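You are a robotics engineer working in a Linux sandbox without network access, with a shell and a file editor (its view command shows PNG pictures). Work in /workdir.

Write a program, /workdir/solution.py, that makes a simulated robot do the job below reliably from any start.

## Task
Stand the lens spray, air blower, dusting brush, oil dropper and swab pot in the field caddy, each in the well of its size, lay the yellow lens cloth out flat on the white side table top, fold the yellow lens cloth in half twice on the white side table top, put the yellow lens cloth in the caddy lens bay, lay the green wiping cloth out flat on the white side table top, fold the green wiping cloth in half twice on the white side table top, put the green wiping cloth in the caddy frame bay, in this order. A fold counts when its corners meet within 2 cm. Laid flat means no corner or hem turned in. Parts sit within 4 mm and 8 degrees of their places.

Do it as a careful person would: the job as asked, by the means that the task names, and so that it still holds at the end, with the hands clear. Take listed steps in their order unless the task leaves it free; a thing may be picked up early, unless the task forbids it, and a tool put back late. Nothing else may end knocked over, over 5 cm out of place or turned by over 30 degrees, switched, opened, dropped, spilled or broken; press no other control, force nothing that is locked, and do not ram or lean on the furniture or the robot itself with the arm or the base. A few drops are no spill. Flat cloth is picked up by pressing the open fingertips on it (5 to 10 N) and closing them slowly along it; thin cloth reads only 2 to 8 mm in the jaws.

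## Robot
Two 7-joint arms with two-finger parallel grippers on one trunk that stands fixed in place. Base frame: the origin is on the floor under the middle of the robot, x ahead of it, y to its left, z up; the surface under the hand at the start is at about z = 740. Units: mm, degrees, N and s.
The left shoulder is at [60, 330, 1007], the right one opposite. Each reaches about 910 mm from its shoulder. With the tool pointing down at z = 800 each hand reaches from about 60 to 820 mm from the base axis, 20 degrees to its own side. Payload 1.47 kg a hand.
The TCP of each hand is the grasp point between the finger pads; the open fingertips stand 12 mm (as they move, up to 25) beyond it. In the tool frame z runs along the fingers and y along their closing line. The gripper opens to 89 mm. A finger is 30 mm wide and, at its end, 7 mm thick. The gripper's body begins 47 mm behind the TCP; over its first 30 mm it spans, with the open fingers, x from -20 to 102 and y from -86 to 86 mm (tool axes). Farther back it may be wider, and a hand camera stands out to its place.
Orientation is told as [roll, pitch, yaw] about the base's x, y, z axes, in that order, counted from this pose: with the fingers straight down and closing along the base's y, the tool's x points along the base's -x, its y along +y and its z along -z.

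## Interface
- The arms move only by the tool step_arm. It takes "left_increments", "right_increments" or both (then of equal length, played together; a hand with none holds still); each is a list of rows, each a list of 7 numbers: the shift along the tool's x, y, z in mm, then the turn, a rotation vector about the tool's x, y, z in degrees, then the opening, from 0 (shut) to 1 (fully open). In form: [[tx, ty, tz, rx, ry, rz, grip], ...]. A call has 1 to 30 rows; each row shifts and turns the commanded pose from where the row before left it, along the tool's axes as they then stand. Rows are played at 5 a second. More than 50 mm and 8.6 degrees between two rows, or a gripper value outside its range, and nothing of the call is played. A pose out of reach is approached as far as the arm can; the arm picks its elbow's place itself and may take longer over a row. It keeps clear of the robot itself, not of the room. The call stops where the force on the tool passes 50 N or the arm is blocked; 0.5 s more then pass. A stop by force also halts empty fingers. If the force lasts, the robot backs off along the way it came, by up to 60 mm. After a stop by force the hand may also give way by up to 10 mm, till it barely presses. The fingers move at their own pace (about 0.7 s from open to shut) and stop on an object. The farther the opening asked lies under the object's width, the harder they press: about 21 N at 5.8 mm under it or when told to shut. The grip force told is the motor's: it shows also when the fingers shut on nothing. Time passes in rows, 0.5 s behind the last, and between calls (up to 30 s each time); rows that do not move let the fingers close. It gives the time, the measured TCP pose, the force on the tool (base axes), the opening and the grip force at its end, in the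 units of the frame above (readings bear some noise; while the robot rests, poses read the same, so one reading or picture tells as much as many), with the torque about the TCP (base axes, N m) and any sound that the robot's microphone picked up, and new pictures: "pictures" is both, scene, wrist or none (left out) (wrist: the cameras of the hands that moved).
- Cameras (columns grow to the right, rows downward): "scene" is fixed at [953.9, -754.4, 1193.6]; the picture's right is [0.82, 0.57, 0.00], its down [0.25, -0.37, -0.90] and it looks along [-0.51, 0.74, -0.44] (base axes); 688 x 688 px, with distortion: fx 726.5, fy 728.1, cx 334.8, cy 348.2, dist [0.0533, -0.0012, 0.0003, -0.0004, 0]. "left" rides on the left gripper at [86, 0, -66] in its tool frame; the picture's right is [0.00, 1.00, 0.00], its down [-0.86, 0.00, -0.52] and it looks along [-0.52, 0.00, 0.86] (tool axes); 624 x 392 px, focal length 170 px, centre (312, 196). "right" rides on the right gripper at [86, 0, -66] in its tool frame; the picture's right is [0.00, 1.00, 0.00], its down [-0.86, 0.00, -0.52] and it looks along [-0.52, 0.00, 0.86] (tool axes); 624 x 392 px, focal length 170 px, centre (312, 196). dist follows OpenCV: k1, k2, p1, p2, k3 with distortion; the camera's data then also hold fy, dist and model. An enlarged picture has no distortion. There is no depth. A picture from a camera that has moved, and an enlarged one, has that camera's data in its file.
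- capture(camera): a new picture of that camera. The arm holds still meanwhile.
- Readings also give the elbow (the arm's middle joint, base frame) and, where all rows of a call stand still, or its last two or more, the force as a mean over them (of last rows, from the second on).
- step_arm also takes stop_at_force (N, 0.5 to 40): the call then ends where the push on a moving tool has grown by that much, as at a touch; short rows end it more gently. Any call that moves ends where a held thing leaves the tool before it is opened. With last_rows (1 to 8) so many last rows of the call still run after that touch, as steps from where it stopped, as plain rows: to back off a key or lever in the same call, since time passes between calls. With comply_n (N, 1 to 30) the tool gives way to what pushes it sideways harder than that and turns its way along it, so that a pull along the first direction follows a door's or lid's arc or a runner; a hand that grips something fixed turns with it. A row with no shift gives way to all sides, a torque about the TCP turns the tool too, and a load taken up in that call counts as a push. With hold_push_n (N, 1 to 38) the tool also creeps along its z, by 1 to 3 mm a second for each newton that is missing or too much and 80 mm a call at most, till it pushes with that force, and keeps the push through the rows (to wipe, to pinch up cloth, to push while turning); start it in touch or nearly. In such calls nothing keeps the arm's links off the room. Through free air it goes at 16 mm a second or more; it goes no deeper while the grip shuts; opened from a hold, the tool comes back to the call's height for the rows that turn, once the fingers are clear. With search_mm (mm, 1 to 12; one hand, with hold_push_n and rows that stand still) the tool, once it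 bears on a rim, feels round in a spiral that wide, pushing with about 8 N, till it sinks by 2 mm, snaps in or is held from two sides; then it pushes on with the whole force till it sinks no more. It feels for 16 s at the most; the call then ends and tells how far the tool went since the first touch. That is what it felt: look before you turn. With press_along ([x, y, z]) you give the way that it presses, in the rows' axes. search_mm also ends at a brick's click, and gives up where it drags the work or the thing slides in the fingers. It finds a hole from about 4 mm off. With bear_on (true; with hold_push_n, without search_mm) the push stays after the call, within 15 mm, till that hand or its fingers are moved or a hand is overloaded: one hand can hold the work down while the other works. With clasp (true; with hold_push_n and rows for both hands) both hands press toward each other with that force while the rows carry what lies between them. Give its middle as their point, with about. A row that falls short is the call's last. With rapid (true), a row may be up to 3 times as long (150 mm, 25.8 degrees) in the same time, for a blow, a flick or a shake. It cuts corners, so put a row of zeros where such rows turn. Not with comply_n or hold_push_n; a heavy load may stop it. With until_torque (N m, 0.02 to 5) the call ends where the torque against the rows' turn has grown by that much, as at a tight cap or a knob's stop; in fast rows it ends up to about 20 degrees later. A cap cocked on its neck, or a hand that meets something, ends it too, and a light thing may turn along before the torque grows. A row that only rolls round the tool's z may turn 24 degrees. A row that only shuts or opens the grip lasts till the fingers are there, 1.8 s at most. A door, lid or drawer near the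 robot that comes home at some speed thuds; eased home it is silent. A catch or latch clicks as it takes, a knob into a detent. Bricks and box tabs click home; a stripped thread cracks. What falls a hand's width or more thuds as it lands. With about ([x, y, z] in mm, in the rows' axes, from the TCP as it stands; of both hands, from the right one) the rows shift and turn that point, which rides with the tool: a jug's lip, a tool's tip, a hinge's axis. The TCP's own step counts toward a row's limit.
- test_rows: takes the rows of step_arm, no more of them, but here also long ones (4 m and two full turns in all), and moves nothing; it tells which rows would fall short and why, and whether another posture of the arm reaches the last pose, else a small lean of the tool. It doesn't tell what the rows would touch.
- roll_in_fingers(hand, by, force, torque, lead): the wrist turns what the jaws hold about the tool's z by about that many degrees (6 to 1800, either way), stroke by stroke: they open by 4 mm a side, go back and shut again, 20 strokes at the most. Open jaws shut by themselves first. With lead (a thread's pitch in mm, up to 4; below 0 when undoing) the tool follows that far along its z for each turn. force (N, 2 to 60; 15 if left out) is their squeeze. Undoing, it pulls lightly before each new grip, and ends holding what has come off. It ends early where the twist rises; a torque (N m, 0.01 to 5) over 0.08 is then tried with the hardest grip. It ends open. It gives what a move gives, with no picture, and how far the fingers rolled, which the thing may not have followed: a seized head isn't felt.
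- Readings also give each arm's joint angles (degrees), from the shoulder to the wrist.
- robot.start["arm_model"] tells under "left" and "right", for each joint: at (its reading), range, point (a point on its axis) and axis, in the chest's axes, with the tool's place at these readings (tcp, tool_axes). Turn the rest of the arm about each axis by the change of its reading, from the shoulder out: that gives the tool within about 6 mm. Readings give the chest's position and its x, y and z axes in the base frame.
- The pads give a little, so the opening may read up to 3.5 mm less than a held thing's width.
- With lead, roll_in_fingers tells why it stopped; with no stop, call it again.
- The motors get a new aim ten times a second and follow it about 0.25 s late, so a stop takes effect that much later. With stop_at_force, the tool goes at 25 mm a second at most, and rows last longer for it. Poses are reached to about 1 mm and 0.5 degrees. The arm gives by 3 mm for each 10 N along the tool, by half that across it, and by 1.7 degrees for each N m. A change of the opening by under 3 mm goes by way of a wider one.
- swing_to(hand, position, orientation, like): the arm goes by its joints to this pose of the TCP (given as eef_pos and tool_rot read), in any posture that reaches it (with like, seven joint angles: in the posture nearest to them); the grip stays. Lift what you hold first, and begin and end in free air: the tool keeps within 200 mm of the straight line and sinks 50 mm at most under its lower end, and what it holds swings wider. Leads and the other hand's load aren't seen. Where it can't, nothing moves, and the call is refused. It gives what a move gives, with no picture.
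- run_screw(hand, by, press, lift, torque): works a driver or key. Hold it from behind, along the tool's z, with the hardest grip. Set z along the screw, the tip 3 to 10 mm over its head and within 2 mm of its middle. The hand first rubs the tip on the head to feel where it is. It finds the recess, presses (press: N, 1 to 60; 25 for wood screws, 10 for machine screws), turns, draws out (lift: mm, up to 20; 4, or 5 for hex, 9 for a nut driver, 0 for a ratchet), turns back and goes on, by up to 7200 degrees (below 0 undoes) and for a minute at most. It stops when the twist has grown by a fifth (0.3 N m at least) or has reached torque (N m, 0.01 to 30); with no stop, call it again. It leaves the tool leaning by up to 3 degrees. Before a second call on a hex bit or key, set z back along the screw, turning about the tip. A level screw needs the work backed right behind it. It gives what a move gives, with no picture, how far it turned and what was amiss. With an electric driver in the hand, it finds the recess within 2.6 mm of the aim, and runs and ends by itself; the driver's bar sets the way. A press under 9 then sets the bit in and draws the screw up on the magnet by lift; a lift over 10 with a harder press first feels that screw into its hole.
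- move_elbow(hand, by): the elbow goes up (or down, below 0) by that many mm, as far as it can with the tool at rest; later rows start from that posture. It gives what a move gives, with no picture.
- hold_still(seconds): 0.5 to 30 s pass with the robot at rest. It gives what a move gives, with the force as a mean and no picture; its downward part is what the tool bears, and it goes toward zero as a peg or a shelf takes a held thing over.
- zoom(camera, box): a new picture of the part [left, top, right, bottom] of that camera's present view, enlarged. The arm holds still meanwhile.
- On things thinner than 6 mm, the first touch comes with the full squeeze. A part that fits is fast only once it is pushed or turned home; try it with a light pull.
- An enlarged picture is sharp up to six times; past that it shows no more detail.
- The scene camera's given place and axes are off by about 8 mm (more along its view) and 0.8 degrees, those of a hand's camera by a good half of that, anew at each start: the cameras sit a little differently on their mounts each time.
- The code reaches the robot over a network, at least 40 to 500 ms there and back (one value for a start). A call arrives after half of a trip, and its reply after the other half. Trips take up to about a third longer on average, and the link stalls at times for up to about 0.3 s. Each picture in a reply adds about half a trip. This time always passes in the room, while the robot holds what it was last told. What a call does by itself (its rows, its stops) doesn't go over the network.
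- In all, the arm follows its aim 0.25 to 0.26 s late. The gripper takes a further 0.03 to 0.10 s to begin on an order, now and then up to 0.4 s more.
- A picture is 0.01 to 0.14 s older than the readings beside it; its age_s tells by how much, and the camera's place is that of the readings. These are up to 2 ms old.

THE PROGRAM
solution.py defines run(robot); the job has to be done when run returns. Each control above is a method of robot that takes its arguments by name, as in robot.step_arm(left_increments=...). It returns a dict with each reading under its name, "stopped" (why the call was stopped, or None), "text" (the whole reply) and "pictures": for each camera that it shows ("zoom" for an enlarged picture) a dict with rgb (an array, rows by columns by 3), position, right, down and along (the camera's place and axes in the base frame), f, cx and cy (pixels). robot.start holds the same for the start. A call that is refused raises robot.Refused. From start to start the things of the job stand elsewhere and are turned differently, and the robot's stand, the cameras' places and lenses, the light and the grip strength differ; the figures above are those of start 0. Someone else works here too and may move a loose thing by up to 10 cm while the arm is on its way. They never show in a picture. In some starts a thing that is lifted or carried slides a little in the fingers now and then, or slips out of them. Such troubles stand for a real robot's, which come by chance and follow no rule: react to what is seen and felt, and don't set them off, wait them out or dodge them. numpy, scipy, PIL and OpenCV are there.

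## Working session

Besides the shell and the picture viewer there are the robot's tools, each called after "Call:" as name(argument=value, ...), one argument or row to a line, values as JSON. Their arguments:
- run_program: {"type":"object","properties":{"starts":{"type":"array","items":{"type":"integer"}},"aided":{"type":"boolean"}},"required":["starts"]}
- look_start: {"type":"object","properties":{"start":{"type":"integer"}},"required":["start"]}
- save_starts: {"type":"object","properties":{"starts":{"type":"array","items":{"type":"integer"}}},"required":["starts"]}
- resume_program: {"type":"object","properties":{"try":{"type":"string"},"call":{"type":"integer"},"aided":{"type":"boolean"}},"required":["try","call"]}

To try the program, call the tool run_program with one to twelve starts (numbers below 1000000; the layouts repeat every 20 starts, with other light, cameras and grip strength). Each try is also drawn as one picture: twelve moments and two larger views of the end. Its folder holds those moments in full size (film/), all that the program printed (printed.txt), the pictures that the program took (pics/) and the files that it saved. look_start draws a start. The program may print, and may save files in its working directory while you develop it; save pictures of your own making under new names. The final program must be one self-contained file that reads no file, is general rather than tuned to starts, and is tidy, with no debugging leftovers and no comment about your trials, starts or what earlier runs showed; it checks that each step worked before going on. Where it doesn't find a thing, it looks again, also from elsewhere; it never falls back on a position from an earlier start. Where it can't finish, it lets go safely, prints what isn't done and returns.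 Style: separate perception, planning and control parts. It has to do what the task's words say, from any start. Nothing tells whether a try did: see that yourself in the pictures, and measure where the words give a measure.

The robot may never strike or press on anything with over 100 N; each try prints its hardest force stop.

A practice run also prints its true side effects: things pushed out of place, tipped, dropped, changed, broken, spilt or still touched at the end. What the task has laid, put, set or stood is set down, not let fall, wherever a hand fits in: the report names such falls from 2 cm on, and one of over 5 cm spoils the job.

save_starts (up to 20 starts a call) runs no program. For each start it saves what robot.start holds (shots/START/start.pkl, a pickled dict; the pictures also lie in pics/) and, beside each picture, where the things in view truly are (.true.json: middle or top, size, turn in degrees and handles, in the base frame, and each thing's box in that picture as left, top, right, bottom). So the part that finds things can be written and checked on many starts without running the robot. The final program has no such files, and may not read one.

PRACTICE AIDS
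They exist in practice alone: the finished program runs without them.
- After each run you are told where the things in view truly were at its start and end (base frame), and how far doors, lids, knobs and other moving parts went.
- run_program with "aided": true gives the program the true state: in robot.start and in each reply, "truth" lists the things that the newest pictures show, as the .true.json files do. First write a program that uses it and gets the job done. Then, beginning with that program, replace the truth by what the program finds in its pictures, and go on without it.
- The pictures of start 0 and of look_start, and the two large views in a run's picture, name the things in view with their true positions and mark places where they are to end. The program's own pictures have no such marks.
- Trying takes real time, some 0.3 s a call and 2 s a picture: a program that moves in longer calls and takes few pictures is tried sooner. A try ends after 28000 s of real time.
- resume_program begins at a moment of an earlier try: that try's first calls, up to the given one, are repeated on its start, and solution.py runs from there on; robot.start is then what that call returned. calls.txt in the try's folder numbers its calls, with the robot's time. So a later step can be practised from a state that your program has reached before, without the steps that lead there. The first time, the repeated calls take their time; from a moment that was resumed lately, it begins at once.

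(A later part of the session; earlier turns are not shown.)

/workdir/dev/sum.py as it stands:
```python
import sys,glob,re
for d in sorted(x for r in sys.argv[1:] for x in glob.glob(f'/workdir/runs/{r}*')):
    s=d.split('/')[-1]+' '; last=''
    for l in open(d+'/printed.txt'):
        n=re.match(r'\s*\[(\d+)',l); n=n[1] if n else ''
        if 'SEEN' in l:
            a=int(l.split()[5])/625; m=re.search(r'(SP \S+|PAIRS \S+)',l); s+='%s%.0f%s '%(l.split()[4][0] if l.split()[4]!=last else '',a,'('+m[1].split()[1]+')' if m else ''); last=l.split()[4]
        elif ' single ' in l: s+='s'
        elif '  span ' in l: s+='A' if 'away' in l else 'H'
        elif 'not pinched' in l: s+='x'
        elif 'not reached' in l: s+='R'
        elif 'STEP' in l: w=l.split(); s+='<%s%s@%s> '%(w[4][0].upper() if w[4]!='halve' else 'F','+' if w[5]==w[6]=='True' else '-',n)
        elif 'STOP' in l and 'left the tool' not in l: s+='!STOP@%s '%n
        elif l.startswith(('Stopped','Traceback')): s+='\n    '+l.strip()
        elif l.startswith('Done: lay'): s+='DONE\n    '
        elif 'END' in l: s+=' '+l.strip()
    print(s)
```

```bash
cd /workdir; cat src/e_plan2.py; cat src/d_cloth.py
```

```text
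# ======================================================================================
# Planning: the cloths' ways
# ======================================================================================

LAID_Z = 772.0  # the TCP's height with shut fingertips just over the table
CORNER_GAP = 32.0

# Where a hand pinches: its pose, the jaws' gap, and the way toward the finger that stays in place.
Pinch = namedtuple("Pinch", "pose gap anchor")
# Where a cloth was let go last, and where pinches have come up empty since.
Memory = namedtuple("Memory", "held missed")


def pinch_at(xy, heading, gap, anchor=(0.0, 0.0), floor=0.0, tilt=0.0, roll=0.0):
    """A pinch whose fingertips bear on this place; tilted ones do so with a corner."""
    ahead, down = turned(-tilt) @ (-13 * np.sign(tilt), fingertip(gap))
    pose = pose_at(xy - ahead * toward(heading), TABLE_Z + floor + down + 7, heading, tilt, roll)
    return Pinch(pose, gap, np.array(anchor))


def lane_place(scene, past=0.0, least=-np.inf):
    """A place in the free strip beside the caddy, along which the cloths are laid: so far past the
    table's near edge, and at least so far ahead of the robot."""
    caddy_side = scene.caddy.to_base(box_corners(CADDY_SIZE))[:, 1].max()
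    near_edge = scene.table.to_base((-TABLE_SIZE[0] / 2, 0))[0]
    return np.array([max(near_edge + past, least), caddy_side + 162])


def within_reach(hand, pose, tilts=(0, 10, -10, 20, -20, 30, -30, 40)):
    """The pose, tilted by as little more as brings it within reach, or else nearest to that."""
    return max((pose._replace(tilt=pose.tilt + tilt) for tilt in tilts),
               key=lambda trial: min(reach_margin(hand, trial), 8))


def pinches_near(hand, outline, tip, line, heading, margin, scene):
    """The pinch nearest to a tip that has both fingertips on the cloth, the inner one along `line`
    from the outer one: at each tilt at which the hand can get there, the most upright first."""
    finger = (CORNER_GAP / 2 + 3.5) * toward(line)
    spots = outline.points[length(outline.points - tip) < 70]
    spots = spots[(np.minimum(outline.depth(spots + finger), outline.depth(spots - finger)) >= margin)
                  & over_table(scene.table, spots, 25)]
    if not len(spots):
        return []
    spot = spots[length(spots - tip).argmin()]
    if spot[1] > scene.table.origin[1] + TABLE_SIZE[1] / 2 - 95:
        return []
    in_caddy = (abs(scene.caddy.to_local(spot)) < CADDY_SIZE / 2).all()
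    pinch, blocks = pinch_at(spot, heading, CORNER_GAP, toward(line), CADDY_FLOOR * in_caddy), scene.blocks()
    poses = [pinch.pose._replace(tilt=tilt) for tilt in (0, 10, -10, 20, -20, 30, -30)]
    return [pinch._replace(pose=pose) for pose in poses if is_free(hand, pose, CORNER_GAP, blocks)]


def is_free(hand, pose, gap, blocks):
    """Whether a hand can get to a pinch and has nothing but cloth between its fingers."""
    return reach_margin(hand, pose) >= 8 and all(clearance(pose, each, blocks) >= 6 for each in (gap, gap / 2, 0))


def wider_pinch(hand, pinch, scene):
    """A second try at a tip: wider, farther in, and with both fingers sweeping. None if there is no room."""
    pose = shifted_by(pinch.pose, 9 * pinch.anchor)
    return Pinch(pose, 44.0, np.zeros(2)) if is_free(hand, pose, 44.0, scene.blocks()) else None


def is_near(tip, places):
    return any(length(tip.place - place) < 55 for place in places)


def tip_worth(tip, memory):
    """The log of the odds that a tip is a corner that can be pinched."""
    return np.log(tip.likely + 0.02) - sum(1.5 * is_near(tip, [place]) for place in memory.missed)


def pair_worth(outline, a, b, memory):
    """The log of the odds that two tips are neighbouring corners; less if they have just been held."""
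    span, along = length(a.place - b.place), unit(b.place - a.place)
    across = (outline.points[::7] - a.place) @ turned(90) @ along
    beyond = min((across > 8).mean(), (across < -8).mean())
    facing = max(a.inward @ along, -b.inward @ along)
    again = (is_near(a, memory.held) and is_near(b, memory.held)) * (1 if outline.is_spread() else 5)
    return (tip_worth(a, memory) + tip_worth(b, memory) + (min(span, CLOTH_SIDE) - 165) / 60 - again
            - 0.3 * max(span - CLOTH_SIDE - 8, 0) - 8 * beyond - 5 * max(facing - 0.87, 0))


def trails_toward_robot(outline, left, right):
    """Whether a cloth held at these places trails toward the robot once the hands stand side by side."""
    return (outline.middle - left) @ turned(90) @ (left - right) > 0


def plan_pair(outline, scene, memory, luck):
    """A Pinch for each hand, at the two tips by which the cloth is best hung out, or None."""
    heaped, choices = outline.area < 0.5 * CLOTH_SIDE ** 2, []
    for left, right in itertools.permutations(outline.tips(), 2):
        heading, worth = wrap(bearing(left.place - right.place) - 90), pair_worth(outline, left, right, memory)
        if abs(heading) < 110 and length(left.place - right.place) > 130 and worth > -6:
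            worth += trails_toward_robot(outline, left.place, right.place) - abs(heading) / 250
            choices.append((worth + luck(), heading, left.place, right.place))
    for worth, heading, left, right in sorted(choices, key=lambda choice: -choice[0]):
        options = [pinches_near(hand, outline, tip, heading + side, heading, 13 if heaped else 9, scene)
                   for hand, tip, side in (("left", left, -90), ("right", right, 90))]
        for pair in sorted(itertools.product(*options), key=lambda two: sum(one.pose.tilt ** 2 for one in two)):
            if arms_apart({hand: pinch.pose for hand, pinch in zip(HANDS, pair)}):
                note('  pair', left, right, worth, 'best', max(c[0] for c in choices), 'h', heading, [p.pose.tilt for p in pair])
                return dict(zip(HANDS, pair))
    return None


def plan_single(outline, scene, memory, luck):
    """A Pinch for one hand, at a tip of the cloth if one can be got at, else farther in, or None."""
    tips = sorted(outline.tips(), key=lambda tip: is_near(tip, memory.held) - tip_worth(tip, memory) - luck())
    inner = sorted(outline.points[::max(outline.area // 12, 1)], key=lambda _: luck())
    for tip in tips + [Tip(place, outline.middle - place, 0.0) for place in inner]:
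        for turn, hand in itertools.product((0, 45, -45, 90), HANDS):
            line = bearing(tip.inward) + turn
            heading = easy_heading(hand, tip.place, line + 90, 180)
            for pinch in pinches_near(hand, outline, tip.place, line, heading, 13, scene):
                note('  single', hand, tip.place)
                return {hand: pinch}
    return None


def middle_of(poses):
    return np.mean([pose.pos[:2] for pose in poses.values()], axis=0)


def moved(poses, middle, z, turn=0.0):
    """The poses of hands that hold a cloth, moved as one to have their middle there, and turned."""
    return {hand: pose_at(middle + turned(turn) @ (pose.pos[:2] - middle_of(poses)), z,
                          pose.heading + turn, pose.tilt, pose.roll) for hand, pose in poses.items()}


def leant(pose, angle):
    """The pose with its fingers swung away from the robot by this angle."""
    axes = Rotation.from_euler("y", -angle, degrees=True) * Rotation.from_matrix(tool_axes(*pose[1:]))
    heading, dip, roll = axes.as_euler("ZYX", degrees=True)
    return Pose(pose.pos, pose.heading + wrap(heading - pose.heading), -dip, wrap(roll - 180.0))


def leant_into_reach(poses):
    """Hands that are side by side, with their fingers swung ahead or back as far as their reach needs."""
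    trials = [{hand: leant(pose, angle) for hand, pose in poses.items()}
              for angle in sorted(range(-39, 36, 3), key=abs)]
    return max(trials, key=lambda trial: min(12, *(reach_margin(*each) for each in trial.items())))


def carried(poses, middle, z, turn=0.0, span=None, tilted=0.0):
    """The hands moved, set this far apart, and left with this share of their tilt or as much as their
    reach needs. Close hands lean their wrists apart."""
    result = {}
    for hand, pose in moved(poses, middle, z, turn).items():
        arm = pose.pos[:2] - middle if span is None else unit(pose.pos[:2] - middle) * span / 2
        roll = -unit(arm) @ toward(pose.heading + 90) * (1 - tilted) * np.clip((80 - length(arm)) / 3, 0, 12)
        result[hand] = within_reach(hand, pose_at(middle + arm, z, pose.heading, tilted * pose.tilt, roll))
    return result


def edge_run(scene, drop, end):
    """The places and heights by which a cloth that hangs `drop` under the TCP is let down beside the
    table and drawn up over its edge, to `end` past that. The edge combs its corners out behind it."""
    low = TABLE_Z + drop - 70
    stations = ((-35, TABLE_Z + drop + 50), (-35, low), (20, max(low - 40, 805)), (0.75 * drop, 793), (end, LAID_Z - 2))
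    return [(lane_place(scene, past), z) for past, z in stations]


def homeward_run(scene):
    """The places and heights by which a hanging cloth is laid toward the robot. The run begins nearly
    level, so that the hem is drawn out behind."""
    end = lane_place(scene, 30, 345)
    stations = ((700 - end[0], 1040), (700 - end[0], 995), (265, 965), (40, 785), (0, LAID_Z - 2))
    return [(end + (before, 0), z) for before, z in stations]


def plan_smoothing(corner, inward, scene):
    """A hand with nearly shut fingers a little way in from a corner. They lean so that the inner one bears."""
    spot = corner + 80 * inward
    for hand in sorted(HANDS, key=lambda each: length(SHOULDER[each][:2] - spot)):
        for tilt in (0, 10, 20):
            heading = easy_heading(hand, spot, bearing(inward) + 90, 180)
            pinch = pinch_at(spot, heading, 6.0, inward, tilt=tilt, roll=-1.5 * inward @ toward(heading + 90))
            if is_free(hand, shifted_by(pinch.pose, -40 * inward), FULL_GAP, scene.blocks()):
                return hand, pinch
    return None, None


def plan_halving(outline):
    """Pinches at the middles of a flat cloth's near and far edges."""
    near, far = np.add(outline.middle_line(0.0), (0.0, 1.7))
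    inward, heading = 14.0 * unit(far - near), bearing(far - near)
    tilt = within_reach("right", pose_at(far - inward, 905, heading), (0, 10, 15, 20)).tilt
    return {"left": pinch_at(near + inward, heading, 34.0, tilt=tilt / 2),
            "right": pinch_at(far - inward, heading, 34.0, tilt=tilt)}


def wall_run(scene):
    """The places and heights by which a cloth that hangs by its middle line is drawn over the caddy's
    side, which combs its corners out behind it, and laid in the lane."""
    x = np.clip(scene.caddy.to_local((450, scene.caddy.origin[1]))[0], -85, -35)
    stations = ((-30, 935), (-30, 882), (20, 850), (70, 800), (110, 778), (222, LAID_Z - 2))
    return [(scene.caddy.to_base((x, CADDY_SIZE[1] / 2 + past)), z) for past, z in stations]


def short_edge_run(scene):
    """The like, over the table's near edge, for the second fold."""
    stations = ((-28, 920), (-28, 828), (20, 808), (100, 786), (max(205, 470 - lane_place(scene)[0]), LAID_Z))
    return [(lane_place(scene, past) - (0, 40 * (past < 50)), z) for past, z in stations]


def side_by_side(left, right, gap, tilts, anchor=(0.0, 0.0), roll=0.0):
    """Pinches at two places close to each other. The wrists lean apart."""
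    across = unit(left - right)
    return {"left": pinch_at(left, bearing(across), gap, anchor, tilt=-tilts[0], roll=-roll),
            "right": pinch_at(right, bearing(-across), gap, anchor, tilt=-tilts[1], roll=roll)}


def plan_quartering(outline):
    """Pinches at the middles of a halved cloth's long edges."""
    hems, fold = outline.middle_line(90.0)
    across = unit(fold - hems)
    return side_by_side(fold - 10 * across, hems + 16 * across, 56.0, (25, 15))


def plan_evening(outline):
    """A pinch with a finger on each side of a quartered cloth's loose corners, on its far left."""
    tip, inward = outline.corner_toward(toward(45))
    return {"left": pinch_at(tip + 5 * inward, bearing(-inward), 80.0)}


def plan_lifting(outline, inner=20.0, gap=40.0, roll=2.0, half=50.0):
    """Pinches at both ends of a quartered cloth's near edge, its last fold. The inner fingers stay in
    place on the cloth, and the outer ones sweep all its layers up against them."""
    near, far = outline.middle_line(0.0)
    inward = unit(far - near)
    middle, across = near + (inner - gap / 2) * inward, half * turned(90) @ inward
    return side_by_side(middle + across, middle - across, gap, (33, 6), inward, roll)


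def bay_run(scene, cloth):
    """The places and heights by which a hanging, quartered cloth is drawn over the far wall of its bay."""
    stations = ((112, 935), (108, 915), (85, 900), (60, 880), (-28, 797), (-51, LAID_Z + CADDY_FLOOR + 2))
    return [(scene.caddy.to_base(np.add(cloth.bay, (x, 10))), z) for x, z in stations]


# ======================================================================================
# Perception: the cloths
# ======================================================================================

# A point that juts out of an outline, the way in from it, and how likely it is a bare corner of the cloth.
Tip = namedtuple("Tip", "place inward likely")


class Outline:
    """The shape that a cloth shows from above, with its brightness, on a 1 mm grid from `origin` on."""

    def __init__(self, contour, grey, origin):
        self.mask = cv2.drawContours(np.zeros(grey.shape, np.uint8), [contour], 0, 1, -1)
        self.grey, self.origin, self.rim = grey, origin, contour[:, 0, ::-1] + origin
        self.points = np.argwhere(self.mask) + origin
        self.middle, self.area = self.points.mean(axis=0), len(self.points)
        self._depths = cv2.distanceTransform(self.mask, cv2.DIST_L2, 5)
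        box = cv2.minAreaRect(self.rim.astype(np.float32))
        self.box, self.size = cv2.boxPoints(box).astype(float), np.sort(box[1])

    def _at(self, image, points):
        cells = np.moveaxis(np.asarray(points) - self.origin, -1, 0)
        return ndimage.map_coordinates(image, cells, order=1)

    def depth(self, points):
        """How far inside the outline each point lies."""
        return self._at(self._depths, points)

    def openings(self, radius):
        """The outline's inner angle at each point of its rim, judged within this radius."""
        disc = (length(plane_grid((-radius,) * 2, (radius + 1,) * 2, 1.0, 0.0)) <= radius) * 1.0
        return 360 * self._at(cv2.filter2D(self.mask.astype(np.float32), -1, disc / disc.sum()), self.rim)

    def creases(self, points):
        """How fast the cloth's brightness changes at these points, in per cent a millimetre."""
        inner = (self._depths > 3.5).astype(np.float32)
        light, weight = (cv2.GaussianBlur(image, (0, 0), 2.5) for image in (np.log(self.grey + 4) * inner, inner))
        return 100 * self._at(np.hypot(*np.gradient(light / np.maximum(weight, 1e-3))), points)

    def tips(self):
        """A bare corner is square and evenly lit; where a fold juts out, a crease runs into the tip."""
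        near, far = self.openings(16), self.openings(36)
        inner = self.points[self.depth(self.points) > 5]
        jutting, creases, tips = 165.0 - (near + far) / 2, self.creases(inner), []
        while jutting.max() > 0 and len(tips) < 10:
            index = jutting.argmax()
            place = self.rim[index]
            close = creases[length(inner - place) < 18]
            doubt = (0.067 * (abs(near[index] - 100) + abs(far[index] - 94))
                     + 0.8 * np.log(np.percentile(close, 90) + 0.1 if len(close) > 5 else 4.0))
            inward = unit(self.points[length(self.points - place) < 30].mean(axis=0) - place)
            tips.append(Tip(place, inward, float(1 / (1 + np.exp(doubt - 3.2)))))
            jutting[length(self.rim - place) < 40] = 0.0
        return tips

    def corners(self):
        """Where the sides meet, if each goes on as it runs some way short of the corner."""
        corners = []
        for index, corner in enumerate(self.box):
            ways = unit(self.box[[index - 1, index - 3]] - corner)
            rim = (self.rim - corner) @ ways.T
            lines = []
            for along, inward in (rim.T, rim.T[::-1]):
                side = (along > 40) & (along < 125) & (inward < self.size[0] / 2)
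                lines.append(np.polyfit(along[side], inward[side], 1) if side.sum() > 9 else (0, 0))
            (slope_a, offset_a), (slope_b, offset_b) = np.clip(lines, (-0.2, 0), (0.2, 30))
            corners.append(corner + np.linalg.solve([[-slope_a, 1], [1, -slope_b]],
                                                    [offset_a, offset_b]) @ ways)
        return np.array(corners)

    def corner_gaps(self):
        """How much is missing of each corner."""
        corners = self.corners()
        return length(self.rim[:, None] - corners).min(axis=0) * (self.depth(corners) == 0)

    def middle_line(self, way):
        """The two ends of the line that halves the outline and runs most nearly along this bearing."""
        middles = (self.box + np.roll(self.box, 1, axis=0)) / 2
        middle = middles.mean(axis=0)
        along = max(unit(middles - middle), key=lambda each: each @ toward(way))
        ends = (self.rim[abs((self.rim - middle) @ turned(90) @ along) < 25] - middle) @ along
        return [middle + np.median(ends[side * ends > 0]) * along for side in (-1, 1)]

    def corner_toward(self, way):
        """The tip of the corner that points most nearly this way, and the diagonal from it inward."""
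        index = (self.box @ way).argmax()
        inward = unit(self.box[index - 2] - self.box[index])
        along = self.points @ inward
        end = self.points[along < along.min() + 20].mean(axis=0)
        return end + (along.min() + 3 - end @ inward) * inward, inward

    def is_spread(self):
        return self.size[0] > CLOTH_SIDE - 22 and self.area > 0.88 * CLOTH_SIDE ** 2

    def is_flat(self):
        return (self.size[0] > CLOTH_SIDE - 10 and self.area > 0.925 * CLOTH_SIDE ** 2
                and self.corner_gaps().max() < 12)

    def is_halved(self):
        return (abs(self.size - (CLOTH_SIDE / 2, CLOTH_SIDE)).max() < 14
                and self.area > 0.92 * self.size.prod())

    def is_quartered(self):
        return abs(self.size - CLOTH_SIDE / 2).max() < 22 and self.area > 0.8 * self.size.prod()


def over_table(table, points, margin):
    return (abs(table.to_local(points)) < TABLE_SIZE / 2 - margin).all(axis=-1)


def find_cloth(views, cloth, table):
    """Roughly where a cloth lies on the table, as its middle and radius, or None."""
    points = table_grid(table, TABLE_Z + 10)
    seen = sum(view.sample(view.free, points) for view in views)
    votes = sum(view.sample(view.paint(cloth.colour) * view.free, points) for view in views)
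    labels, count = ndimage.label(votes > 0.5 * np.maximum(seen, 1.0))
    patch = max((points[labels == label, :2] for label in range(1, count + 1)), key=len, default=[])
    if len(patch) < 120:
        return None
    return patch.mean(axis=0), float(np.percentile(length(patch - patch.mean(axis=0)), 90))


def find_outline(view, cloth, table, place):
    """A cloth's outline round a place seen from above (or None), and whether all of it shows."""
    grid = plane_grid(place[:2] - 330, place[:2] + 330, 1.0, place[2])
    mask = (view.sample(view.paint(cloth.colour), grid) > 0.5) & over_table(table, grid, -20)
    mask = cv2.morphologyEx(mask.astype(np.uint8), cv2.MORPH_CLOSE, np.ones((3, 3)))
    contours, _ = cv2.findContours(mask, cv2.RETR_EXTERNAL, cv2.CHAIN_APPROX_NONE)
    contour = max(contours, key=cv2.contourArea, default=None)
    if contour is None or cv2.contourArea(contour) < 2000:
        return None, False
    shown = ndimage.binary_erosion(view.sample(view.free, grid) > 0.99, np.ones((7, 7)))
    whole = bool(shown[contour[:, 0, 1], contour[:, 0, 0]].all())
    return Outline(contour, view.sample(view.grey, grid), grid[0, 0, :2]), whole
```

```bash
cd /workdir; cat dev/x1.py; cat dev/lab2.py; cat dev/whole.py; cat dev/build.py; diff /tmp/src_080/e_plan2.py src/e_plan2.py | head -150
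```

```text
from rs import *
import harness, random
def plan_grab(o,two=1,tl=28,tr=10,roll=2.,inner=20.,out=18.,off=8,half=50,**k):
    near,far=o.middle_line(0.); inw=unit(near-far); gap=inner+out; acr=turned(90)@-inw
    mid=far+(inner-gap/2-22*np.sin(np.radians(roll)))*inw
    if two: return side_by_side(mid+half*acr,mid-half*acr,gap,(tl,tr),inw,-roll)
    return {'right':pinch_at(mid-off*acr,bearing(-acr),gap,inw,roll=-roll)}
def close(w,P,push=6.,scoop=0.,anchor=1.,**k):
    arms=w.arms; tracks={}
    for h,pin in P.items():
        p0=arms.pose[h]; g0=arms.opening(h); G=[*np.linspace(g0,8,int(g0/4)+1)[1:],4.,0.,0.,0.]; tr=[]
        sg=np.sign(tool_axes(*p0[1:])[:2,1]@pin.anchor)
        def geo(p,g):
            A=tool_axes(*p[1:]); low=min((A@(x,y*(g/2+e),22))[2] for x in(-13,13) for y in(-1,1) for e in(0,7)); return np.r_[(A@(0,sg*anchor*g/2,22))[:2],low]
        for g in G:
            s=np.clip((k.get('inner',20)+2-g)/(k.get('inner',20)-4),0,1); p=p0._replace(roll=p0.roll-np.sign(pin.pose.roll)*scoop*s)
            tr.append((p._replace(pos=p0.pos+geo(p0,g0)-geo(p,max(g,2))),g))
        tracks[h]=tr
    arms.play(tracks,hold_push_n=push)
def regrasp(w,c,o,name,V,bay=False):
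    arms=w.arms; P=plan_grab(o,**V); C0=corners(c).copy()
    if not w.press_on(P,V.get('push',6.)): return o
    z0=[arms.position(h)[2] for h in P]
    close(w,P,**V); g=[arms.opening(h) for h in P]
    peek(arms,'right',arms.position('right')-(0,0,16),32); n1=harness.SPY.n; arms.look('right'); C1=corners(c).copy()
    if w.empty(P): note('RG',name,'EMPTY',g); w.release(P,30.); return w.look(c)
    poses=w.held(P); m=middle_of(poses); w.move(moved(poses,m-(3,0),795),step=15,rest=1); peek(arms,'right',arms.position('right')-(0,0,20),32)
    w.lay_along(c,list(P),((-10,815,0),(-55,890,.3),(-60,930,.6)),bay_run(w.scene,c) if bay else short_edge_run(w.scene),16.)
    o=w.look(c); note('RG',name,'bay' if bay else 'tab',c.colour,n1,g,C0,C1,corners(c)); return o
VAR=dict(T0={},T1=dict(roll=6.),T2=dict(roll=6.,inner=33.,out=14.),T3=dict(roll=6.,scoop=18.,inner=22.),T4=dict(roll=6.,push=2.5),
 S1=dict(two=0,roll=5.,inner=22.),S2=dict(two=0,roll=6.,scoop=20.,inner=24.),S3=dict(two=0,roll=5.,inner=36.,out=14.))
def series(w,c,count,tmax):
    o=w.look(c); o=w.lay_flat(c,o)
    for step,ok in ((w.halve,Outline.is_halved),(w.quarter,Outline.is_quartered)):
        o,done=w.attempt(c,step,o); note('STEP',step.__name__,done,ok(o))
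        if not (done and ok(o)): return False
    names=list(VAR); random.shuffle(names)
    for i in range(count):
        if spread(c)>42 or not o.is_quartered() or time.time()-harness.SPY.t0>tmax: break
        try: o=regrasp(w,c,o,names[i],VAR[names[i]])
        except Blocked: o=w.look(c)
    regrasp(w,c,o,names[-1],VAR[names[-1]],bay=True); w.lookout.check_caddy('right'); return True
def body(robot):
    lib.LAYING_TRIES=9
    arms=Arms(robot); lo=Lookout(arms); w=ClothWork(arms,lo); lo.first_look(); ToolWork(arms,lo).stand_in_wells()
    for c,tmax in ((CLOTHS[1],1500),(CLOTHS[0],2200)):
        w.place=lo.scene.heaps.pop(c).frame.origin
        while time.time()-harness.SPY.t0<tmax+100:
            if series(w,c,5,tmax): break
        else: return
from exp import *
def cur():
    return [c for c in CLOTHS if harness.SPY.T.get(c.name,{}).get('lies_open',0)>.4][0]
def tilted(xy,heading,tilt,gap):
    """pinch whose lowest fingertip corner bears at xy"""
    t=np.radians(tilt); tip=fingertip(gap); ahead=tip*np.sin(t)-np.sign(t)*13*np.cos(t); down=tip*np.cos(t)+13*abs(np.sin(t))
    return Pinch(pose_at(xy-ahead*toward(heading),TABLE_Z+down+7,heading,tilt),gap,np.zeros(2))
def ends(o):
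    m=o.edge_middles(); F=m[m[:,0].argmax()]; N=m[m[:,0].argmin()]; u=unit(F-N)
    rim=o.rim[abs((o.rim-N)@turned(90)@u)<25]; d=(rim-N)@u; N=N+u*np.median(d[d<60]); F=F+u*(np.median(d[d>60])-length(F-m[m[:,0].argmin()]))
    return F,N,u
def pinch_only(w,hand,pin,push,hover=860,peekat=None):
    arms=w.arms
    arms.go(hand,arms.lifted(hand,900),raised(shifted_by(pin.pose,60*toward(pin.pose.heading)*(hand=='left')),900),gap=pin.gap)
    arms.go(hand,raised(pin.pose,815),rest=2)
    if peekat is not None: peek(arms,hand,peekat,80)
    arms.go(hand,raised(pin.pose,pin.pose.pos[2]+12),pin.pose,rest=1,step=20)
    note('at',arms.position(hand)-pin.pose.pos,arms.force(hand))
    arms.set_gaps([hand],pin.gap,3,hold_push_n=push)
    if peekat is not None: peek(arms,hand,peekat,60)
    gaps=[*np.linspace(pin.gap,8,int(pin.gap/5)+1)[1:],0.,0.,0.,0.]
    arms.play({hand:[(shifted_by(arms.pose[hand],pin.anchor*(pin.gap-max(g,2))/2),g) for g in gaps]},hold_push_n=push)
    note('pinched',hand,arms.opening(hand),arms.position(hand))
def lay_y(w,c,way=-1,peeks=True,st=((250,905),(250,890),(150,862),(40,785),(0,772)),endy=-75):
    arms=w.arms; P=w.held(HANDS); mid=np.mean([p.pos[:2] for p in P.values()],axis=0); end=np.array([mid[0]-20,lane_place(w.scene)[1]+endy])
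    K=lambda xy,z:{h:pose_at(p.pos[:2]+xy-mid,z,*p[1:]) for h,p in P.items()}
    w.move(K(mid,850),K(mid,905),step=30,rest=2); look_t(arms,c,'hang','left')
    if peeks: scene_peek(arms.robot,np.r_[mid,840],130)
    w.move(K(end-(0,way*st[0][0]),st[0][1]),step=30,rest=2)
    w.move(*(K(end-(0,way*b),z) for b,z in st[1:]),step=30)
    w.release(HANDS,20.); w.place=end-(0,way*60)
def e3(w,c,o,lift=45,gapF=50.,gapN=70.,tF=-15,tN=-25,pushN=4,peeks=True,**k):
    arms=w.arms; F,N,u=ends(o); h=bearing(u); note('ends',F,N)
    w.lookout.free_hand('right'); pinch_only(w,'right',tilted(F-10*u,h,tF,gapF),8.)
    arms.go('right',raised(arms.pose['right'],arms.pose['right'].pos[2]+lift),step=15,rest=1)
    pinch_only(w,'left',tilted(N+16*u,h-180,tN,gapN),pushN,peekat=N+20*u if peeks else None)
    lay_y(w,c,peeks=peeks,**k); o=w.look(c); note('RESULT %.0f/%.0f'%(spread(c),spread(c,3))); return o
def single_edge(w,c,o,t0=-30,rel=57,early=70,gap=62.,inset=11,peeks=False,end=260):
    arms=w.arms; F,N,u=ends(o); h=bearing(u); note('ends',F,N)
    w.lookout.free_hand('right'); pinch_only(w,'right',tilted(F-inset*u,h,t0,gap),8.); p=arms.pose['right']; P=F-inset*u
    lift=[pose_at(P-b*u,z,h,t0+t*early/70) for b,z,t in ((0,783,12),(8,813,32),(30,853,55),(55,893,70),(65,960,70))]
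    run=[pose_at(pl,max(z,774),90,t0+rel) for pl,z in edge_run(w.scene,185,end)]
    w.move(*({'right':q} for q in lift+[pose_at(lane_place(w.scene,60,400),975,30,t0+rel),run[0]]),rest=3); look_t(arms,c,'hang')
    if peeks:
        for q in run[1:]: w.move({'right':q},step=32); scene_peek(arms.robot,np.r_[run[1].pos[:2]+(60,0),800],170)
    else: w.move(*({'right':q} for q in run[1:]),step=32)
    w.release(['right'],18.); w.place=run[-1].pos[:2]+(-75,10); o=w.look(c); note('RESULT %.0f/%.0f'%(spread(c),spread(c,3))); return o
def clamp_carry(w,c,o,depth,gap,tilt,push):
    arms=w.arms; tip,inward=o.corner_toward(toward(135))
    if not w.pinch({'right':pinch_at(tip+depth*inward,bearing(inward),gap,tilt=tilt)},push=push): return
    look_t(arms,c,'pinched'); p=arms.pose['right']; lift,run=plan_bay_run(w.scene,c,p._replace(tilt=0.))
    back=lambda q:shifted_by(q,-max(depth-12,0)*toward(w.scene.caddy.angle-47))
    run=[back(q) for q in run]
    w.move(*({'right':q} for q in lift),rest=3); look_t(arms,c,'hang')
    w.move(*({'right':q} for q in run),step=32); w.release(['right'],18.); look_t(arms,c,'unpatted')
    w.pat(shifted_by(run[-1],8*toward(run[-1].heading))); w.place=w.scene.caddy.to_base(c.bay); return w.look(c)
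def try_pinch(w,c,xy,heading,tilt,gap,push,hand='right',lift=25,rate=5,roll=0.,undo=True):
    arms=w.arms; pin=pinch_at(xy,heading,gap,tilt=tilt); p=pin.pose._replace(roll=roll)
    arms.go(hand,raised(arms.pose[hand],max(arms.pose[hand].pos[2],815)),raised(p,815),raised(p,p.pos[2]+12),p,gap=gap,rest=1)
    arms.set_gaps([hand],gap,3,hold_push_n=push)
    arms.play({hand:[(arms.pose[hand],g) for g in [*np.linspace(gap,8,int(gap/rate)+1)[1:],0,0,0,0]]},hold_push_n=push)
    g=arms.opening(hand); q=arms.pose[hand]
    if lift:
        arms.go(hand,raised(q,q.pos[2]+lift),step=15,rest=1); peek(arms,hand,np.r_[xy+8*toward(heading),755],30); g2=arms.opening(hand)
    note('TRY',tilt,gap,push,'gap',g,g2 if lift else '')
    if undo:
        arms.go(hand,raised(q,q.pos[2]+2),step=15); arms.set_gaps([hand],0.,1,hold_push_n=4.)
        arms.play({hand:[(arms.pose[hand],g) for g in np.linspace(5,gap+6,12)]},hold_push_n=4.)
        arms.go(hand,raised(arms.pose[hand],815))
def slip_test(w,c,o,push,gap,tl,tr,inset,rate=5,seq=0):
    arms=w.arms; fold,hems=o.middle_line(90.); a=unit(hems-fold); C0=tc(c)
    P={'left':pinch_at(hems-inset*a,bearing(a),gap,tilt=tl),'right':pinch_at(fold+10*a,bearing(-a),gap,tilt=tr)}
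    w.press_on(P,push); G=[*np.linspace(gap,8,int(gap/rate)+1)[1:],0,0,0,0]
    if seq:
        arms.play({'right':[(arms.pose['right'],g) for g in G]},hold_push_n=push)
        if seq>1: arms.go('right',raised(arms.pose['right'],arms.pose['right'].pos[2]+seq))
        arms.set_gaps(['left'],gap,3,hold_push_n=push); arms.play({'left':[(arms.pose['left'],g) for g in G]},hold_push_n=push)
    else: arms.play({h:[(arms.pose[h],g) for g in G] for h in HANDS},hold_push_n=push)
    arms.look('left'); note('MOVED',(push,gap,tl,tr,inset,rate,seq),[arms.opening(h) for h in HANDS],np.round(tc(c)-C0)[:,:2].astype(int))
import sys; sys.path.insert(0,'/workdir/dev')
from harness import *
def body(robot):
    lib.FOLDING_TRIES=2; lib.LAYING_TRIES=10
    lib.run(robot)
def run(robot): wrapped(robot,body)
import glob,re,sys,ast
parts=[''.join(l for l in open(f) if 'note(' not in l).strip('\n') for f in sorted(glob.glob('/workdir/src/*.py'))]
s='\n\n\n'.join(parts)+'\n'; s=re.sub(r'\n{4,}','\n\n\n',s); ast.parse(s)
open(sys.argv[1] if len(sys.argv)>1 else '/workdir/solution.py','w').write(s); print(s.count('\n'),'lines; longest',max(map(len,s.split('\n'))))
81c81
<     again = is_near(a, memory.held) and is_near(b, memory.held)
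---
>     again = (is_near(a, memory.held) and is_near(b, memory.held)) * (1 if outline.is_spread() else 5)
96c96
<         if abs(heading) < 110 and length(left.place - right.place) > 130 and (worth > -1.6 or not heaped):
---
>         if abs(heading) < 110 and length(left.place - right.place) > 130 and worth > -6:
133,136c133,143
< def leant_forward(poses):
<     """Hands that are side by side, with their fingers pointed as far ahead as their reach needs."""
<     trials = [{hand: pose._replace(roll=pose.roll - np.sign(pose.heading) * lean)
<                for hand, pose in poses.items()} for lean in range(0, 36, 3)]
---
> def leant(pose, angle):
>     """The pose with its fingers swung away from the robot by this angle."""
>     axes = Rotation.from_euler("y", -angle, degrees=True) * Rotation.from_matrix(tool_axes(*pose[1:]))
>     heading, dip, roll = axes.as_euler("ZYX", degrees=True)
>     return Pose(pose.pos, pose.heading + wrap(heading - pose.heading), -dip, wrap(roll - 180.0))
> 
> 
> def leant_into_reach(poses):
>     """Hands that are side by side, with their fingers swung ahead or back as far as their reach needs."""
>     trials = [{hand: leant(pose, angle) for hand, pose in poses.items()}
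>               for angle in sorted(range(-39, 36, 3), key=abs)]
166a174,185
> def plan_smoothing(corner, inward, scene):
>     """A hand with nearly shut fingers a little way in from a corner. They lean so that the inner one bears."""
>     spot = corner + 80 * inward
>     for hand in sorted(HANDS, key=lambda each: length(SHOULDER[each][:2] - spot)):
>         for tilt in (0, 10, 20):
>             heading = easy_heading(hand, spot, bearing(inward) + 90, 180)
>             pinch = pinch_at(spot, heading, 6.0, inward, tilt=tilt, roll=-1.5 * inward @ toward(heading + 90))
>             if is_free(hand, shifted_by(pinch.pose, -40 * inward), FULL_GAP, scene.blocks()):
>                 return hand, pinch
>     return None, None
> 
> 
176,179c195,206
< def short_run(end, way, floor=0.0):
<     """The places and heights by which a cloth that hangs by its middle line is laid along this bearing."""
<     stations = ((200, 905), (200, 886), (128, 862), (30, 787), (0, LAID_Z - 2))
<     return [(end - before * toward(way), z + floor) for before, z in stations]
---
> def wall_run(scene):
>     """The places and heights by which a cloth that hangs by its middle line is drawn over the caddy's
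>     side, which combs its corners out behind it, and laid in the lane."""
>     x = np.clip(scene.caddy.to_local((450, scene.caddy.origin[1]))[0], -85, -35)
>     stations = ((-30, 935), (-30, 882), (20, 850), (70, 800), (110, 778), (222, LAID_Z - 2))
>     return [(scene.caddy.to_base((x, CADDY_SIZE[1] / 2 + past)), z) for past, z in stations]
> 
> 
> def short_edge_run(scene):
>     """The like, over the table's near edge, for the second fold."""
>     stations = ((-28, 920), (-28, 828), (20, 808), (100, 786), (max(205, 470 - lane_place(scene)[0]), LAID_Z))
>     return [(lane_place(scene, past) - (0, 40 * (past < 50)), z) for past, z in stations]
191,193c218,220
<     fold, hems = outline.middle_line(90.0)
<     across = unit(hems - fold)
<     return side_by_side(hems - 16 * across, fold + 10 * across, 56.0, (25, 15))
---
>     hems, fold = outline.middle_line(90.0)
>     across = unit(fold - hems)
>     return side_by_side(fold - 10 * across, hems + 16 * across, 56.0, (25, 15))
```

```bash
cd /workdir; cat src/f_arms.py; sed -n 1,120p src/g_tools.py; cat src/i_job.py; python3 dev/sum.py 080 | head -120
```

```text
# ======================================================================================
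# Control: the arms
# ======================================================================================

ROW_SHIFT, ROW_TURN, ROWS_A_CALL = 48.0, 8.3, 30
LEFT_LEAN = (22.0, 56.0)  # keeps the left elbow away from the wall beside the table


class Arms:
    """Moves the hands from Pose to Pose and takes their cameras' pictures."""

    def __init__(self, robot):
        self.robot, self.reply = robot, robot.start
        self.models = {hand: ArmModel(robot.start, hand) for hand in HANDS}
        self.mounts = {hand: np.zeros(6) for hand in HANDS}
        self.gap = {hand: FULL_GAP for hand in HANDS}
        self.aim, self.pose = {}, {}
        for hand in HANDS:
            self._take_reading(hand)

    def _take_reading(self, hand):
        """Goes on from where the hand is measured to be. The wrist joint tells the heading's lap."""
        pos, axes = self.aim[hand] = read_pose(self.reply, hand)
        wrist = self.joints(hand)[6] * (1 if hand == "left" else -1)
        about = bearing(pos - SHOULDER[hand]) + wrist
        heading, dip, roll = Rotation.from_matrix(axes).as_euler("ZYX", degrees=True)
        self.pose[hand] = Pose(pos, about + wrap(heading - about), -dip, wrap(roll - 180.0))

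    def _follow_reading(self, hand):
        """Keeps the believed command near the readings, so that small misses don't add up."""
        (pos, axes), (read_pos, read_axes) = self.aim[hand], read_pose(self.reply, hand)
        turn = Rotation.from_matrix(axes.T @ read_axes).as_rotvec()
        if length(read_pos - pos) > 8.0 or length(turn) > np.radians(3.0):
            self._take_reading(hand)
        else:
            self.aim[hand] = (pos + 0.25 * (read_pos - pos),
                              axes @ Rotation.from_rotvec(0.25 * turn).as_matrix())

    def position(self, hand):
        return np.array(self.reply[hand + "_eef_pos"], float)

    def lifted(self, hand, z):
        """The hand's present pose, raised to this height if it is lower; a long arm draws back for it."""
        pose = raised(self.pose[hand], max(self.pose[hand].pos[2], z))
        back = 5 * unit((SHOULDER[hand] - pose.pos)[:2])
        while 0 < reach_margin(hand, shifted_by(pose, back)) - reach_margin(hand, pose) and reach_margin(hand, pose) < 8:
            pose = shifted_by(pose, back)
        return pose

    def force(self, hand):
        return np.array(self.reply[hand + "_force"], float)

    def joints(self, hand):
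        return np.array(self.reply[hand + "_joint angles"], float)

    def opening(self, hand):
        return float(self.reply[hand + "_finger_gap"])

    def play(self, tracks, **options):
        """Plays equally long lists of (Pose, gap), one for each hand. Gives the reason of a stop, if any."""
        while any(tracks.values()):
            count, rows = ROWS_A_CALL, {}
            if "left" in tracks:
                count = self._mind_left_elbow([pose for pose, _ in tracks["left"][:count]])
            for hand, track in tracks.items():
                pos, axes = self.aim[hand]
                rows[hand + "_increments"] = []
                for pose, gap in track[:count]:
                    shift = axes.T @ (pose.pos - pos)
                    turn = Rotation.from_matrix(axes.T @ tool_axes(*pose[1:]))
                    turn = turn.as_rotvec(degrees=True)
                    shift *= min(1.0, ROW_SHIFT / max(length(shift), 1e-9))
                    turn *= min(1.0, ROW_TURN / max(length(turn), 1e-9))
                    rows[hand + "_increments"].append(np.r_[shift, turn, gap / FULL_GAP].tolist())
                    pos = pos + axes @ shift
                    axes = axes @ Rotation.from_rotvec(turn, degrees=True).as_matrix()
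                self.aim[hand], self.pose[hand], self.gap[hand] = (pos, axes), pose, gap
            self.reply = self.robot.step_arm(**rows, **options)
            fell_short = re.search(r"out of reach.*?row (\d+)", self.reply["text"])
            count = int(fell_short[1]) if fell_short else count
            for hand in tracks:
                if self.reply["stopped"] or fell_short or "hold_push_n" in options:
                    self._take_reading(hand)
                else:
                    self._follow_reading(hand)
            if self.reply["stopped"]:
                return self.reply["stopped"]
            tracks = {hand: track[count:] for hand, track in tracks.items()}
        return None

    def follow(self, routes, gap=None, step=44.0, eased=False, rest=0, **options):
        """Takes each hand through its list of poses, in step with the other one."""
        keys = np.array([[np.hstack(pose) for pose in (self.pose[hand], *route)]
                         for hand, route in routes.items()])
        legs = np.diff(keys, axis=1)
        effort = np.maximum(length(legs[..., :3]) / step, length(legs[..., 3:]) / 7.8).max(axis=0)
        if eased:
            marks = np.r_[0.0, np.cumsum(effort + 1e-6)]
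            count = int(np.ceil(marks[-1] * np.pi / 2))
            times = marks[-1] * (1 - np.cos(np.pi * np.arange(1, count + 1) / count)) / 2
        else:
            marks = np.r_[0.0, np.cumsum(np.maximum(np.ceil(effort), 1))]
            times = np.arange(1, marks[-1] + 1)
        times = np.r_[times, [marks[-1]] * rest]
        tracks = {}
        for hand, key in zip(routes, keys):
            states = np.array([np.interp(times, marks, column) for column in key.T]).T
            opening = self.gap[hand] if gap is None else gap
            tracks[hand] = [(Pose(state[:3], *state[3:]), opening) for state in states]
        return self.play(tracks, **options)

    def go(self, hand, *poses, **options):
        return self.follow({hand: poses}, **options)

    def set_gaps(self, hands, gap, rows=1, **options):
        """Opens or shuts the fingers evenly over so many rows."""
        return self.play({hand: [(self.pose[hand], float(value))
                                 for value in np.linspace(self.gap[hand], gap, rows + 1)[1:]]
                          for hand in hands}, **options)

    def reached(self, hand, pose, within=6.0):
        return length(self.position(hand) - pose.pos) < within

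    def _mind_left_elbow(self, poses):
        """Sets the left elbow so that it keeps its lean; gives for how many of these poses it will."""
        low, high = LEFT_LEAN
        for may_set in (True, False):
            leans = self.models["left"].leans_along(self.joints("left"), poses)
            strays = (leans < min(low, leans[0] - 3)) | (leans > max(high, leans[0] + 3))
            if not strays.any():
                return len(poses)
            if may_set:
                self.lean_elbow("left", np.clip(leans[0] + (low + high - leans.min() - leans.max()) / 2,
                                                low + 3, high - 3))
        return max(int(strays.argmax()) - 1, 2)

    def lean_elbow(self, hand, goal):
        model, angles = self.models[hand], self.joints(hand)
        overturned = hand == "left" and angles[1] > 0 and angles[0] > 0
        if overturned:
            angles = wrap(angles * (1, -1, 1, 1, 1, 1, 1) + (180, 0, 180, 0, 0, 0, 0))
        lean, wanted = model.lean(angles), model.with_lean(angles, goal)
        if lean < 10 or overturned: note('  lean', hand, lean, goal, model.lean(wanted), overturned)
        if lean < 10 or overturned:
            self._swing(hand, wanted)
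        elif abs(lean - model.lean(wanted)) > 4:
            elbows = [model.links(each)[0][3] for each in (angles, wanted)]
            self.reply = self.robot.move_elbow(hand=hand, by=float(elbows[1][2] - elbows[0][2]))

    def untwist_right_arm(self):
        """Brings the right arm back to its plain posture if it has begun to wind up. Needs free air."""
        angles, pose = self.joints("right"), self.pose["right"]
        ahead = bearing(pose.pos - SHOULDER["right"])
        if abs(self.models["right"].lean(angles)) > 12 or max(abs(angles[2]), abs(angles[4])) > 70:
            note('  untwist', angles)
            self._swing("right", np.array([ahead, 0, 0, 120, 0, 70, ahead - pose.heading]))

    def _swing(self, hand, like):
        try:
            self.reply = self.robot.swing_to(hand=hand, position=self.reply[hand + "_eef_pos"],
                                             orientation=self.reply[hand + "_tool_rot"],
                                             like=like.tolist())
        except self.robot.Refused:
            return
        self._take_reading(hand)

    def views(self):
        """The hand pictures that came with the last reply."""
        return [View(picture, hand, self.reply, self.mounts)
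                for hand, picture in self.reply["pictures"].items() if hand in HANDS]

    def look(self, hand, points=None):
        """A new picture of a hand's camera, enlarged to frame the points if any are given."""
        if points is None:
            picture = self.robot.capture(camera=hand)["pictures"][hand]
        else:
            box = framing_box(*read_pose(self.reply, hand), points)
            picture = self.robot.zoom(camera=hand, box=box)["pictures"]["zoom"]
        return View(picture, hand, self.reply, self.mounts)


# ======================================================================================
# Control: looking round, and standing the tools in their wells
# ======================================================================================

PARK = {"left": pose_at((300, 340), 1230, 0, 10), "right": pose_at((360, -300), 1000, 0, 15)}


class Lookout:
    """Keeps the scene up to date."""

    def __init__(self, arms):
        self.arms, self.scene = arms, Scene()

    def visit(self, gap=None, pictures="wrist", **poses):
        """Takes the empty hands up and over to these poses and gives the pictures from there."""
        arms = self.arms
        arms.follow({hand: [arms.lifted(hand, HOVER_Z), pose] for hand, pose in poses.items()},
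                    gap=gap, rest=3, pictures=pictures)
        views = arms.views()
        if "right" in poses:
            arms.untwist_right_arm()
        return views

    def free_hand(self, hand):
        """Parks the other hand, out of this one's way."""
        other = HANDS[hand == "left"]
        if not self.arms.reached(other, PARK[other]):
            self.visit(pictures="none", **{other: PARK[other]})

    def first_look(self):
        """Calibrates the hand cameras and finds the table, the caddy and the tools."""
        arms, scene = self.arms, self.scene
        views = arms.views()
        side = {hand: np.sign(arms.pose[hand].heading) for hand in HANDS}
        inward = (max(arms.position("left")[0], 500), min(arms.position("left")[1], 280))
        arms.go("left", pose_at(inward, 1020, 150 * side["left"]))
        arms.lean_elbow("left", np.mean(LEFT_LEAN))
        for left, right in ((((460, 270), 980, 90 * side["left"]), ((440, -110), 960, 95 * side["right"])),
                            (((440, 280), 1000, 0, 10), ((440, -110), 980, 0)),
                            (((500, 260), 960, -60), ((480, -150), 950, -80))):
            views += self.visit(left=pose_at(*left), right=pose_at(*right))
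        arms.mounts.update(calibrate_mounts(views))
        scene.table = find_table(views) or Frame((560, 0), 0)
        views += self.look_over(0)
        arms.mounts.update(calibrate_mounts(views))
        scene.table = find_table(views)
        note('mounts', arms.mounts, 'table', scene.table.origin, scene.table.angle)
        if scene.table is None:
            raise Trouble("the white side table was not found")
        self.find_caddy(views)
        self.find_tools(views)
        for cloth in CLOTHS:
            middle, radius = self.find_cloth(cloth, views)
            note(cloth.name, middle, radius, truth(cloth))
            scene.heaps[cloth] = Block(Frame(middle, 0), np.zeros(2), radius, TABLE_Z + 30)

    def look_over(self, round_number):
        """Pictures of the whole table, from other places in each round."""
        def over(x, y, z, heading, tilt):
            shift = 45.0 * toward(130.0 * round_number) * (round_number > 0)
            x, y = self.scene.table.to_base((x, y)) + shift
            return pose_at((np.clip(x, 400, 700), min(y, 280)), z, heading + 15 * (round_number % 3), tilt)

        return (self.visit(left=over(-160, 150, 980, 0, 30), right=over(-120, -260, 950, -10, 30))
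                + self.visit(left=over(-30, 130, 970, 20, 20), right=over(70, -250, 950, 20, 30)))

    def find_caddy(self, views=None):
        for round_number in range(1, 4):
            views = views or self.look_over(round_number)
            caddy = find_caddy(views)
            if caddy is not None:
                views.sort(key=lambda view: length(view.place[:2] - caddy.to_base((150, 0))))
                self.scene.caddy, quality = fit_caddy(views[:3], caddy, 8.0)
                note('caddy', self.scene.caddy.origin, self.scene.caddy.angle, quality)
                if quality > 0.25:
                    return
            views = None
        raise Trouble("the caddy was not found")

    def check_caddy(self, hand):
        """Measures the caddy from a hand that is over its wells. False if it isn't there."""
        corners = self.scene.caddy.to_base([(60, -95), (60, 95), (230, -95), (230, 95)])
        view = self.arms.look(hand, at_height(corners, TABLE_Z + CADDY_RIM))
        caddy, quality = fit_caddy([view], self.scene.caddy, 5.0)
        note('  caddy', caddy.to_base((150, 0)) - self.scene.caddy.to_base((150, 0)), caddy.angle, quality)
        if quality > 0.18:
            self.scene.caddy = caddy
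        return quality > 0.18

    def find_tools(self, views=None, round_number=1, doubted=None):
        """Finds each tool anew that isn't in its well. The doubted one may well have fallen over."""
        scene = self.scene
        views = views or self.look_over(round_number)
        for tool in TOOLS:
            if tool not in scene.seated:
                stance, like = find_standing(views, tool, scene.table)
                note(tool.name, stance and stance.foot[:2] - truth(tool), like)
                sure = like > (0.3 if tool == doubted else 0.13)
                scene.loose[tool] = stance if sure else self.search(tool, views)

    def search(self, tool, views):
        """Looks closely at each place that shows a tool's colour. Gives its stance, or None."""
        scene = self.scene
        fits = [fit_fallen(views, tool, spot) for spot in colour_spots(views, tool, scene.table)]
        note('  search', [(stance.foot + tool_height(tool) / 2 * stance.axis, like) for stance, like in fits], truth(tool, 3))
        for stance, _ in sorted(fits, key=lambda fit: -fit[1])[:3]:
            spot = stance.foot + main_band(tool)[1] * stance.axis
            stance, like = fit_fallen(self.circle_round(spot), tool, spot)
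            note('  close', stance.foot + tool_height(tool) / 2 * stance.axis, stance.axis * 100, like, truth(tool, 3), truth_tilt(tool))
            if like > 0.15:
                if stance.axis[2] > 0.98 and length(stance.foot - scene.seat(tool).foot) < 7:
                    scene.seated.add(tool)
                return standing(stance.foot, stance.foot[2]) if stance.axis[2] > 0.99 else stance
        return None

    def find_cloth(self, cloth, views=None):
        for round_number in range(1, 4):
            found = find_cloth(views or self.look_over(round_number), cloth, self.scene.table)
            if found is not None:
                return found


# ======================================================================================
# The job
# ======================================================================================

def clear_hands(arms, lookout, tools):
    """Sets down whatever a hand still holds, and parks both hands."""
    for hand in HANDS:
        if arms.gap[hand] < arms.opening(hand) - 1.0:
            tools.give_up_load(hand)
    lookout.visit(FULL_GAP / 2, "none", **PARK)


def run(robot):
    arms = Arms(robot)
    lookout = Lookout(arms)
    tools, cloths = ToolWork(arms, lookout), ClothWork(arms, lookout)
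    steps = [("look over the table", lookout.first_look),
             ("stand the five tools in their wells", tools.stand_in_wells)]
    steps += [(f"lay flat, fold and stow the {cloth.name}", functools.partial(cloths.stow, cloth))
              for cloth in CLOTHS]
    try:
        while steps:
            steps[0][1]()
            print("Done:", steps.pop(0)[0])
    except (Trouble, robot.Refused) as trouble:
        print("Stopped:", trouble)
        for name, _ in steps:
            print("Not done:", name)
    clear_hands(arms, lookout, tools)
080_start180 y26 s42 H72 A94 A98 50(25) <F+@147> 26(35/35) <Q+@161> 27(26/26) <E+@173> 27(29/29) <P+@188> DONE
    g26 s56 H77 A100 52(12) <F+@248> 26(23/24) <Q+@262> 26(12/12) <E+@275> 30(35/36) <P+@288> DONE
     [290 t644 r1742] END
080_start181 y26 s43 H47 H45 s39 s37 s38 s41 A39 s38 
    Stopped: the yellow lens cloth could not be laid flat [211 t435 r1114] END
080_start183 y26 s43 H47 A94 A95 49(10) <F+@150> 25(22/22) <Q+@164> 25(24/24) <E+@176> 26(26/26) <P+@190> DONE
    g26 s55 H70 A88 A94 H98 A96 A42 H46 s40 
    Stopped: the green wiping cloth could not be laid flat [325 t787 r1902] END
080_start184 y26 s45 H43 s45 A59 H88 A91 A86 A95 A94 
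    Stopped: the yellow lens cloth could not be laid flat [249 t536 r1248] END
080_start185 y27 s38 H96 50(31) <F+@121> 27(49/50) <Q+@135> 26(41/41) <E+@147> 28(21/21) <P+@164> DONE
    g27 s62 A96 51(11) <F+@220> 27(17/17) <Q+@234> 27(19/19) <E+@246> 30(40/40) <P-@261> s29(79/79) s48(40) H46(35) H45(30) s39 H63 A99 51(21) <F+@382> 26(34/34) <Q+@396> 26(32/32) <E+@408> 27(35/35) <P+@421> DONE
     [423 t971 r2381] END
080_start186 y26 s41 H48 H48 x47 s37 s36 s34 s26 H39 
    Stopped: the yellow lens cloth could not be laid flat [242 t490 r1346] END
080_start188 y26 s39 s39 s39 H76 A98 51(6) <F+@190> 26(20/20) <Q+@204> 26(17/17) <E+@216> 28(30/30) <P+@233> DONE
    g26 s55 A77 H99 49(5) <F+@305> 26(16/16) <Q+@320> 26(16/16) <E+@332> 27(33/38) <P-@346> s36(57) s83 A96 A86 A98 51(11) <F+@462> 28(46/46) <Q+@476> 28(42/42) <E+@488> 31(50/51) <P-@502> 
    Stopped: the green wiping cloth did not keep its folds [504 t1189 r2598] END
080_start190 y26 s43 H33 A57 H79 A80 A78 A96 A99 50(6) <F+@272> 26(20/20) <Q+@287> 26(16/16) <E+@299> 27(13/14) <P+@316> DONE
    g26 s57 H72 A95 51(5) <F+@399> 26(22/22) <Q+@414> 26(16/16) <E+@426> 32(28) <P-@440> s47 H95 A97 51(9) <F+@513> 26(18/18) <Q+@527> 26(17/18) <E+@539> 28(11/11) <P+@554> DONE
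     [555 t1268 r2698] END
080_start192 y27 s43 H45 A96 51(9) <F+@139> 27(33/33) <Q+@153> 26(22/22) <E+@165> 29(36/44) <P-@182> sR29(36/44) s45 H91 A99 51(7) <F+@256> 25(45/45) <Q+@270> 25(27/27) <E+@282> 28(20/21) <P+@301> DONE
    g27 s68 A101 52(6) <F+@355> 26(17/18) <Q+@369> 26(6/7) <E+@381> 29(51/52) <P-@395> s30 s41 A48 A50 A98 52(12) <F+@509> 28(45/46) <Q-@523> 
    Stopped: the green wiping cloth did not keep its folds [526 t1200 r2653] END
080_start194 y26 s43 A56 H95 A94 A95 A96 A94 A90 A38 
    Stopped: the yellow lens cloth could not be laid flat [228 t546 r1284] END
080_start195 y26 s44 H49 A98 51(11) <F+@233> 26(28/28) <Q+@247> 26(28/28) <E+@259> 29(36/36) <P+@276> DONE
    g26 s58 H70 A54 A72 H96 50(9) <F+@394> 26(44/44) <Q+@409> 26(47/47) <E+@421> 29(74/74) <P-@435> s50 H93 A99 52(28) <F+@507> 26(51/51) <Q+@521> 26(39/40) <E+@533> 27(40/41) <P+@549> DONE
     [551 t1244 r2560] END
080_start197 y26 s36 A31 s45 H47 H47 s33 s38 H56 A89 
    Stopped: the yellow lens cloth could not be laid flat [313 t683 r1696] END
```

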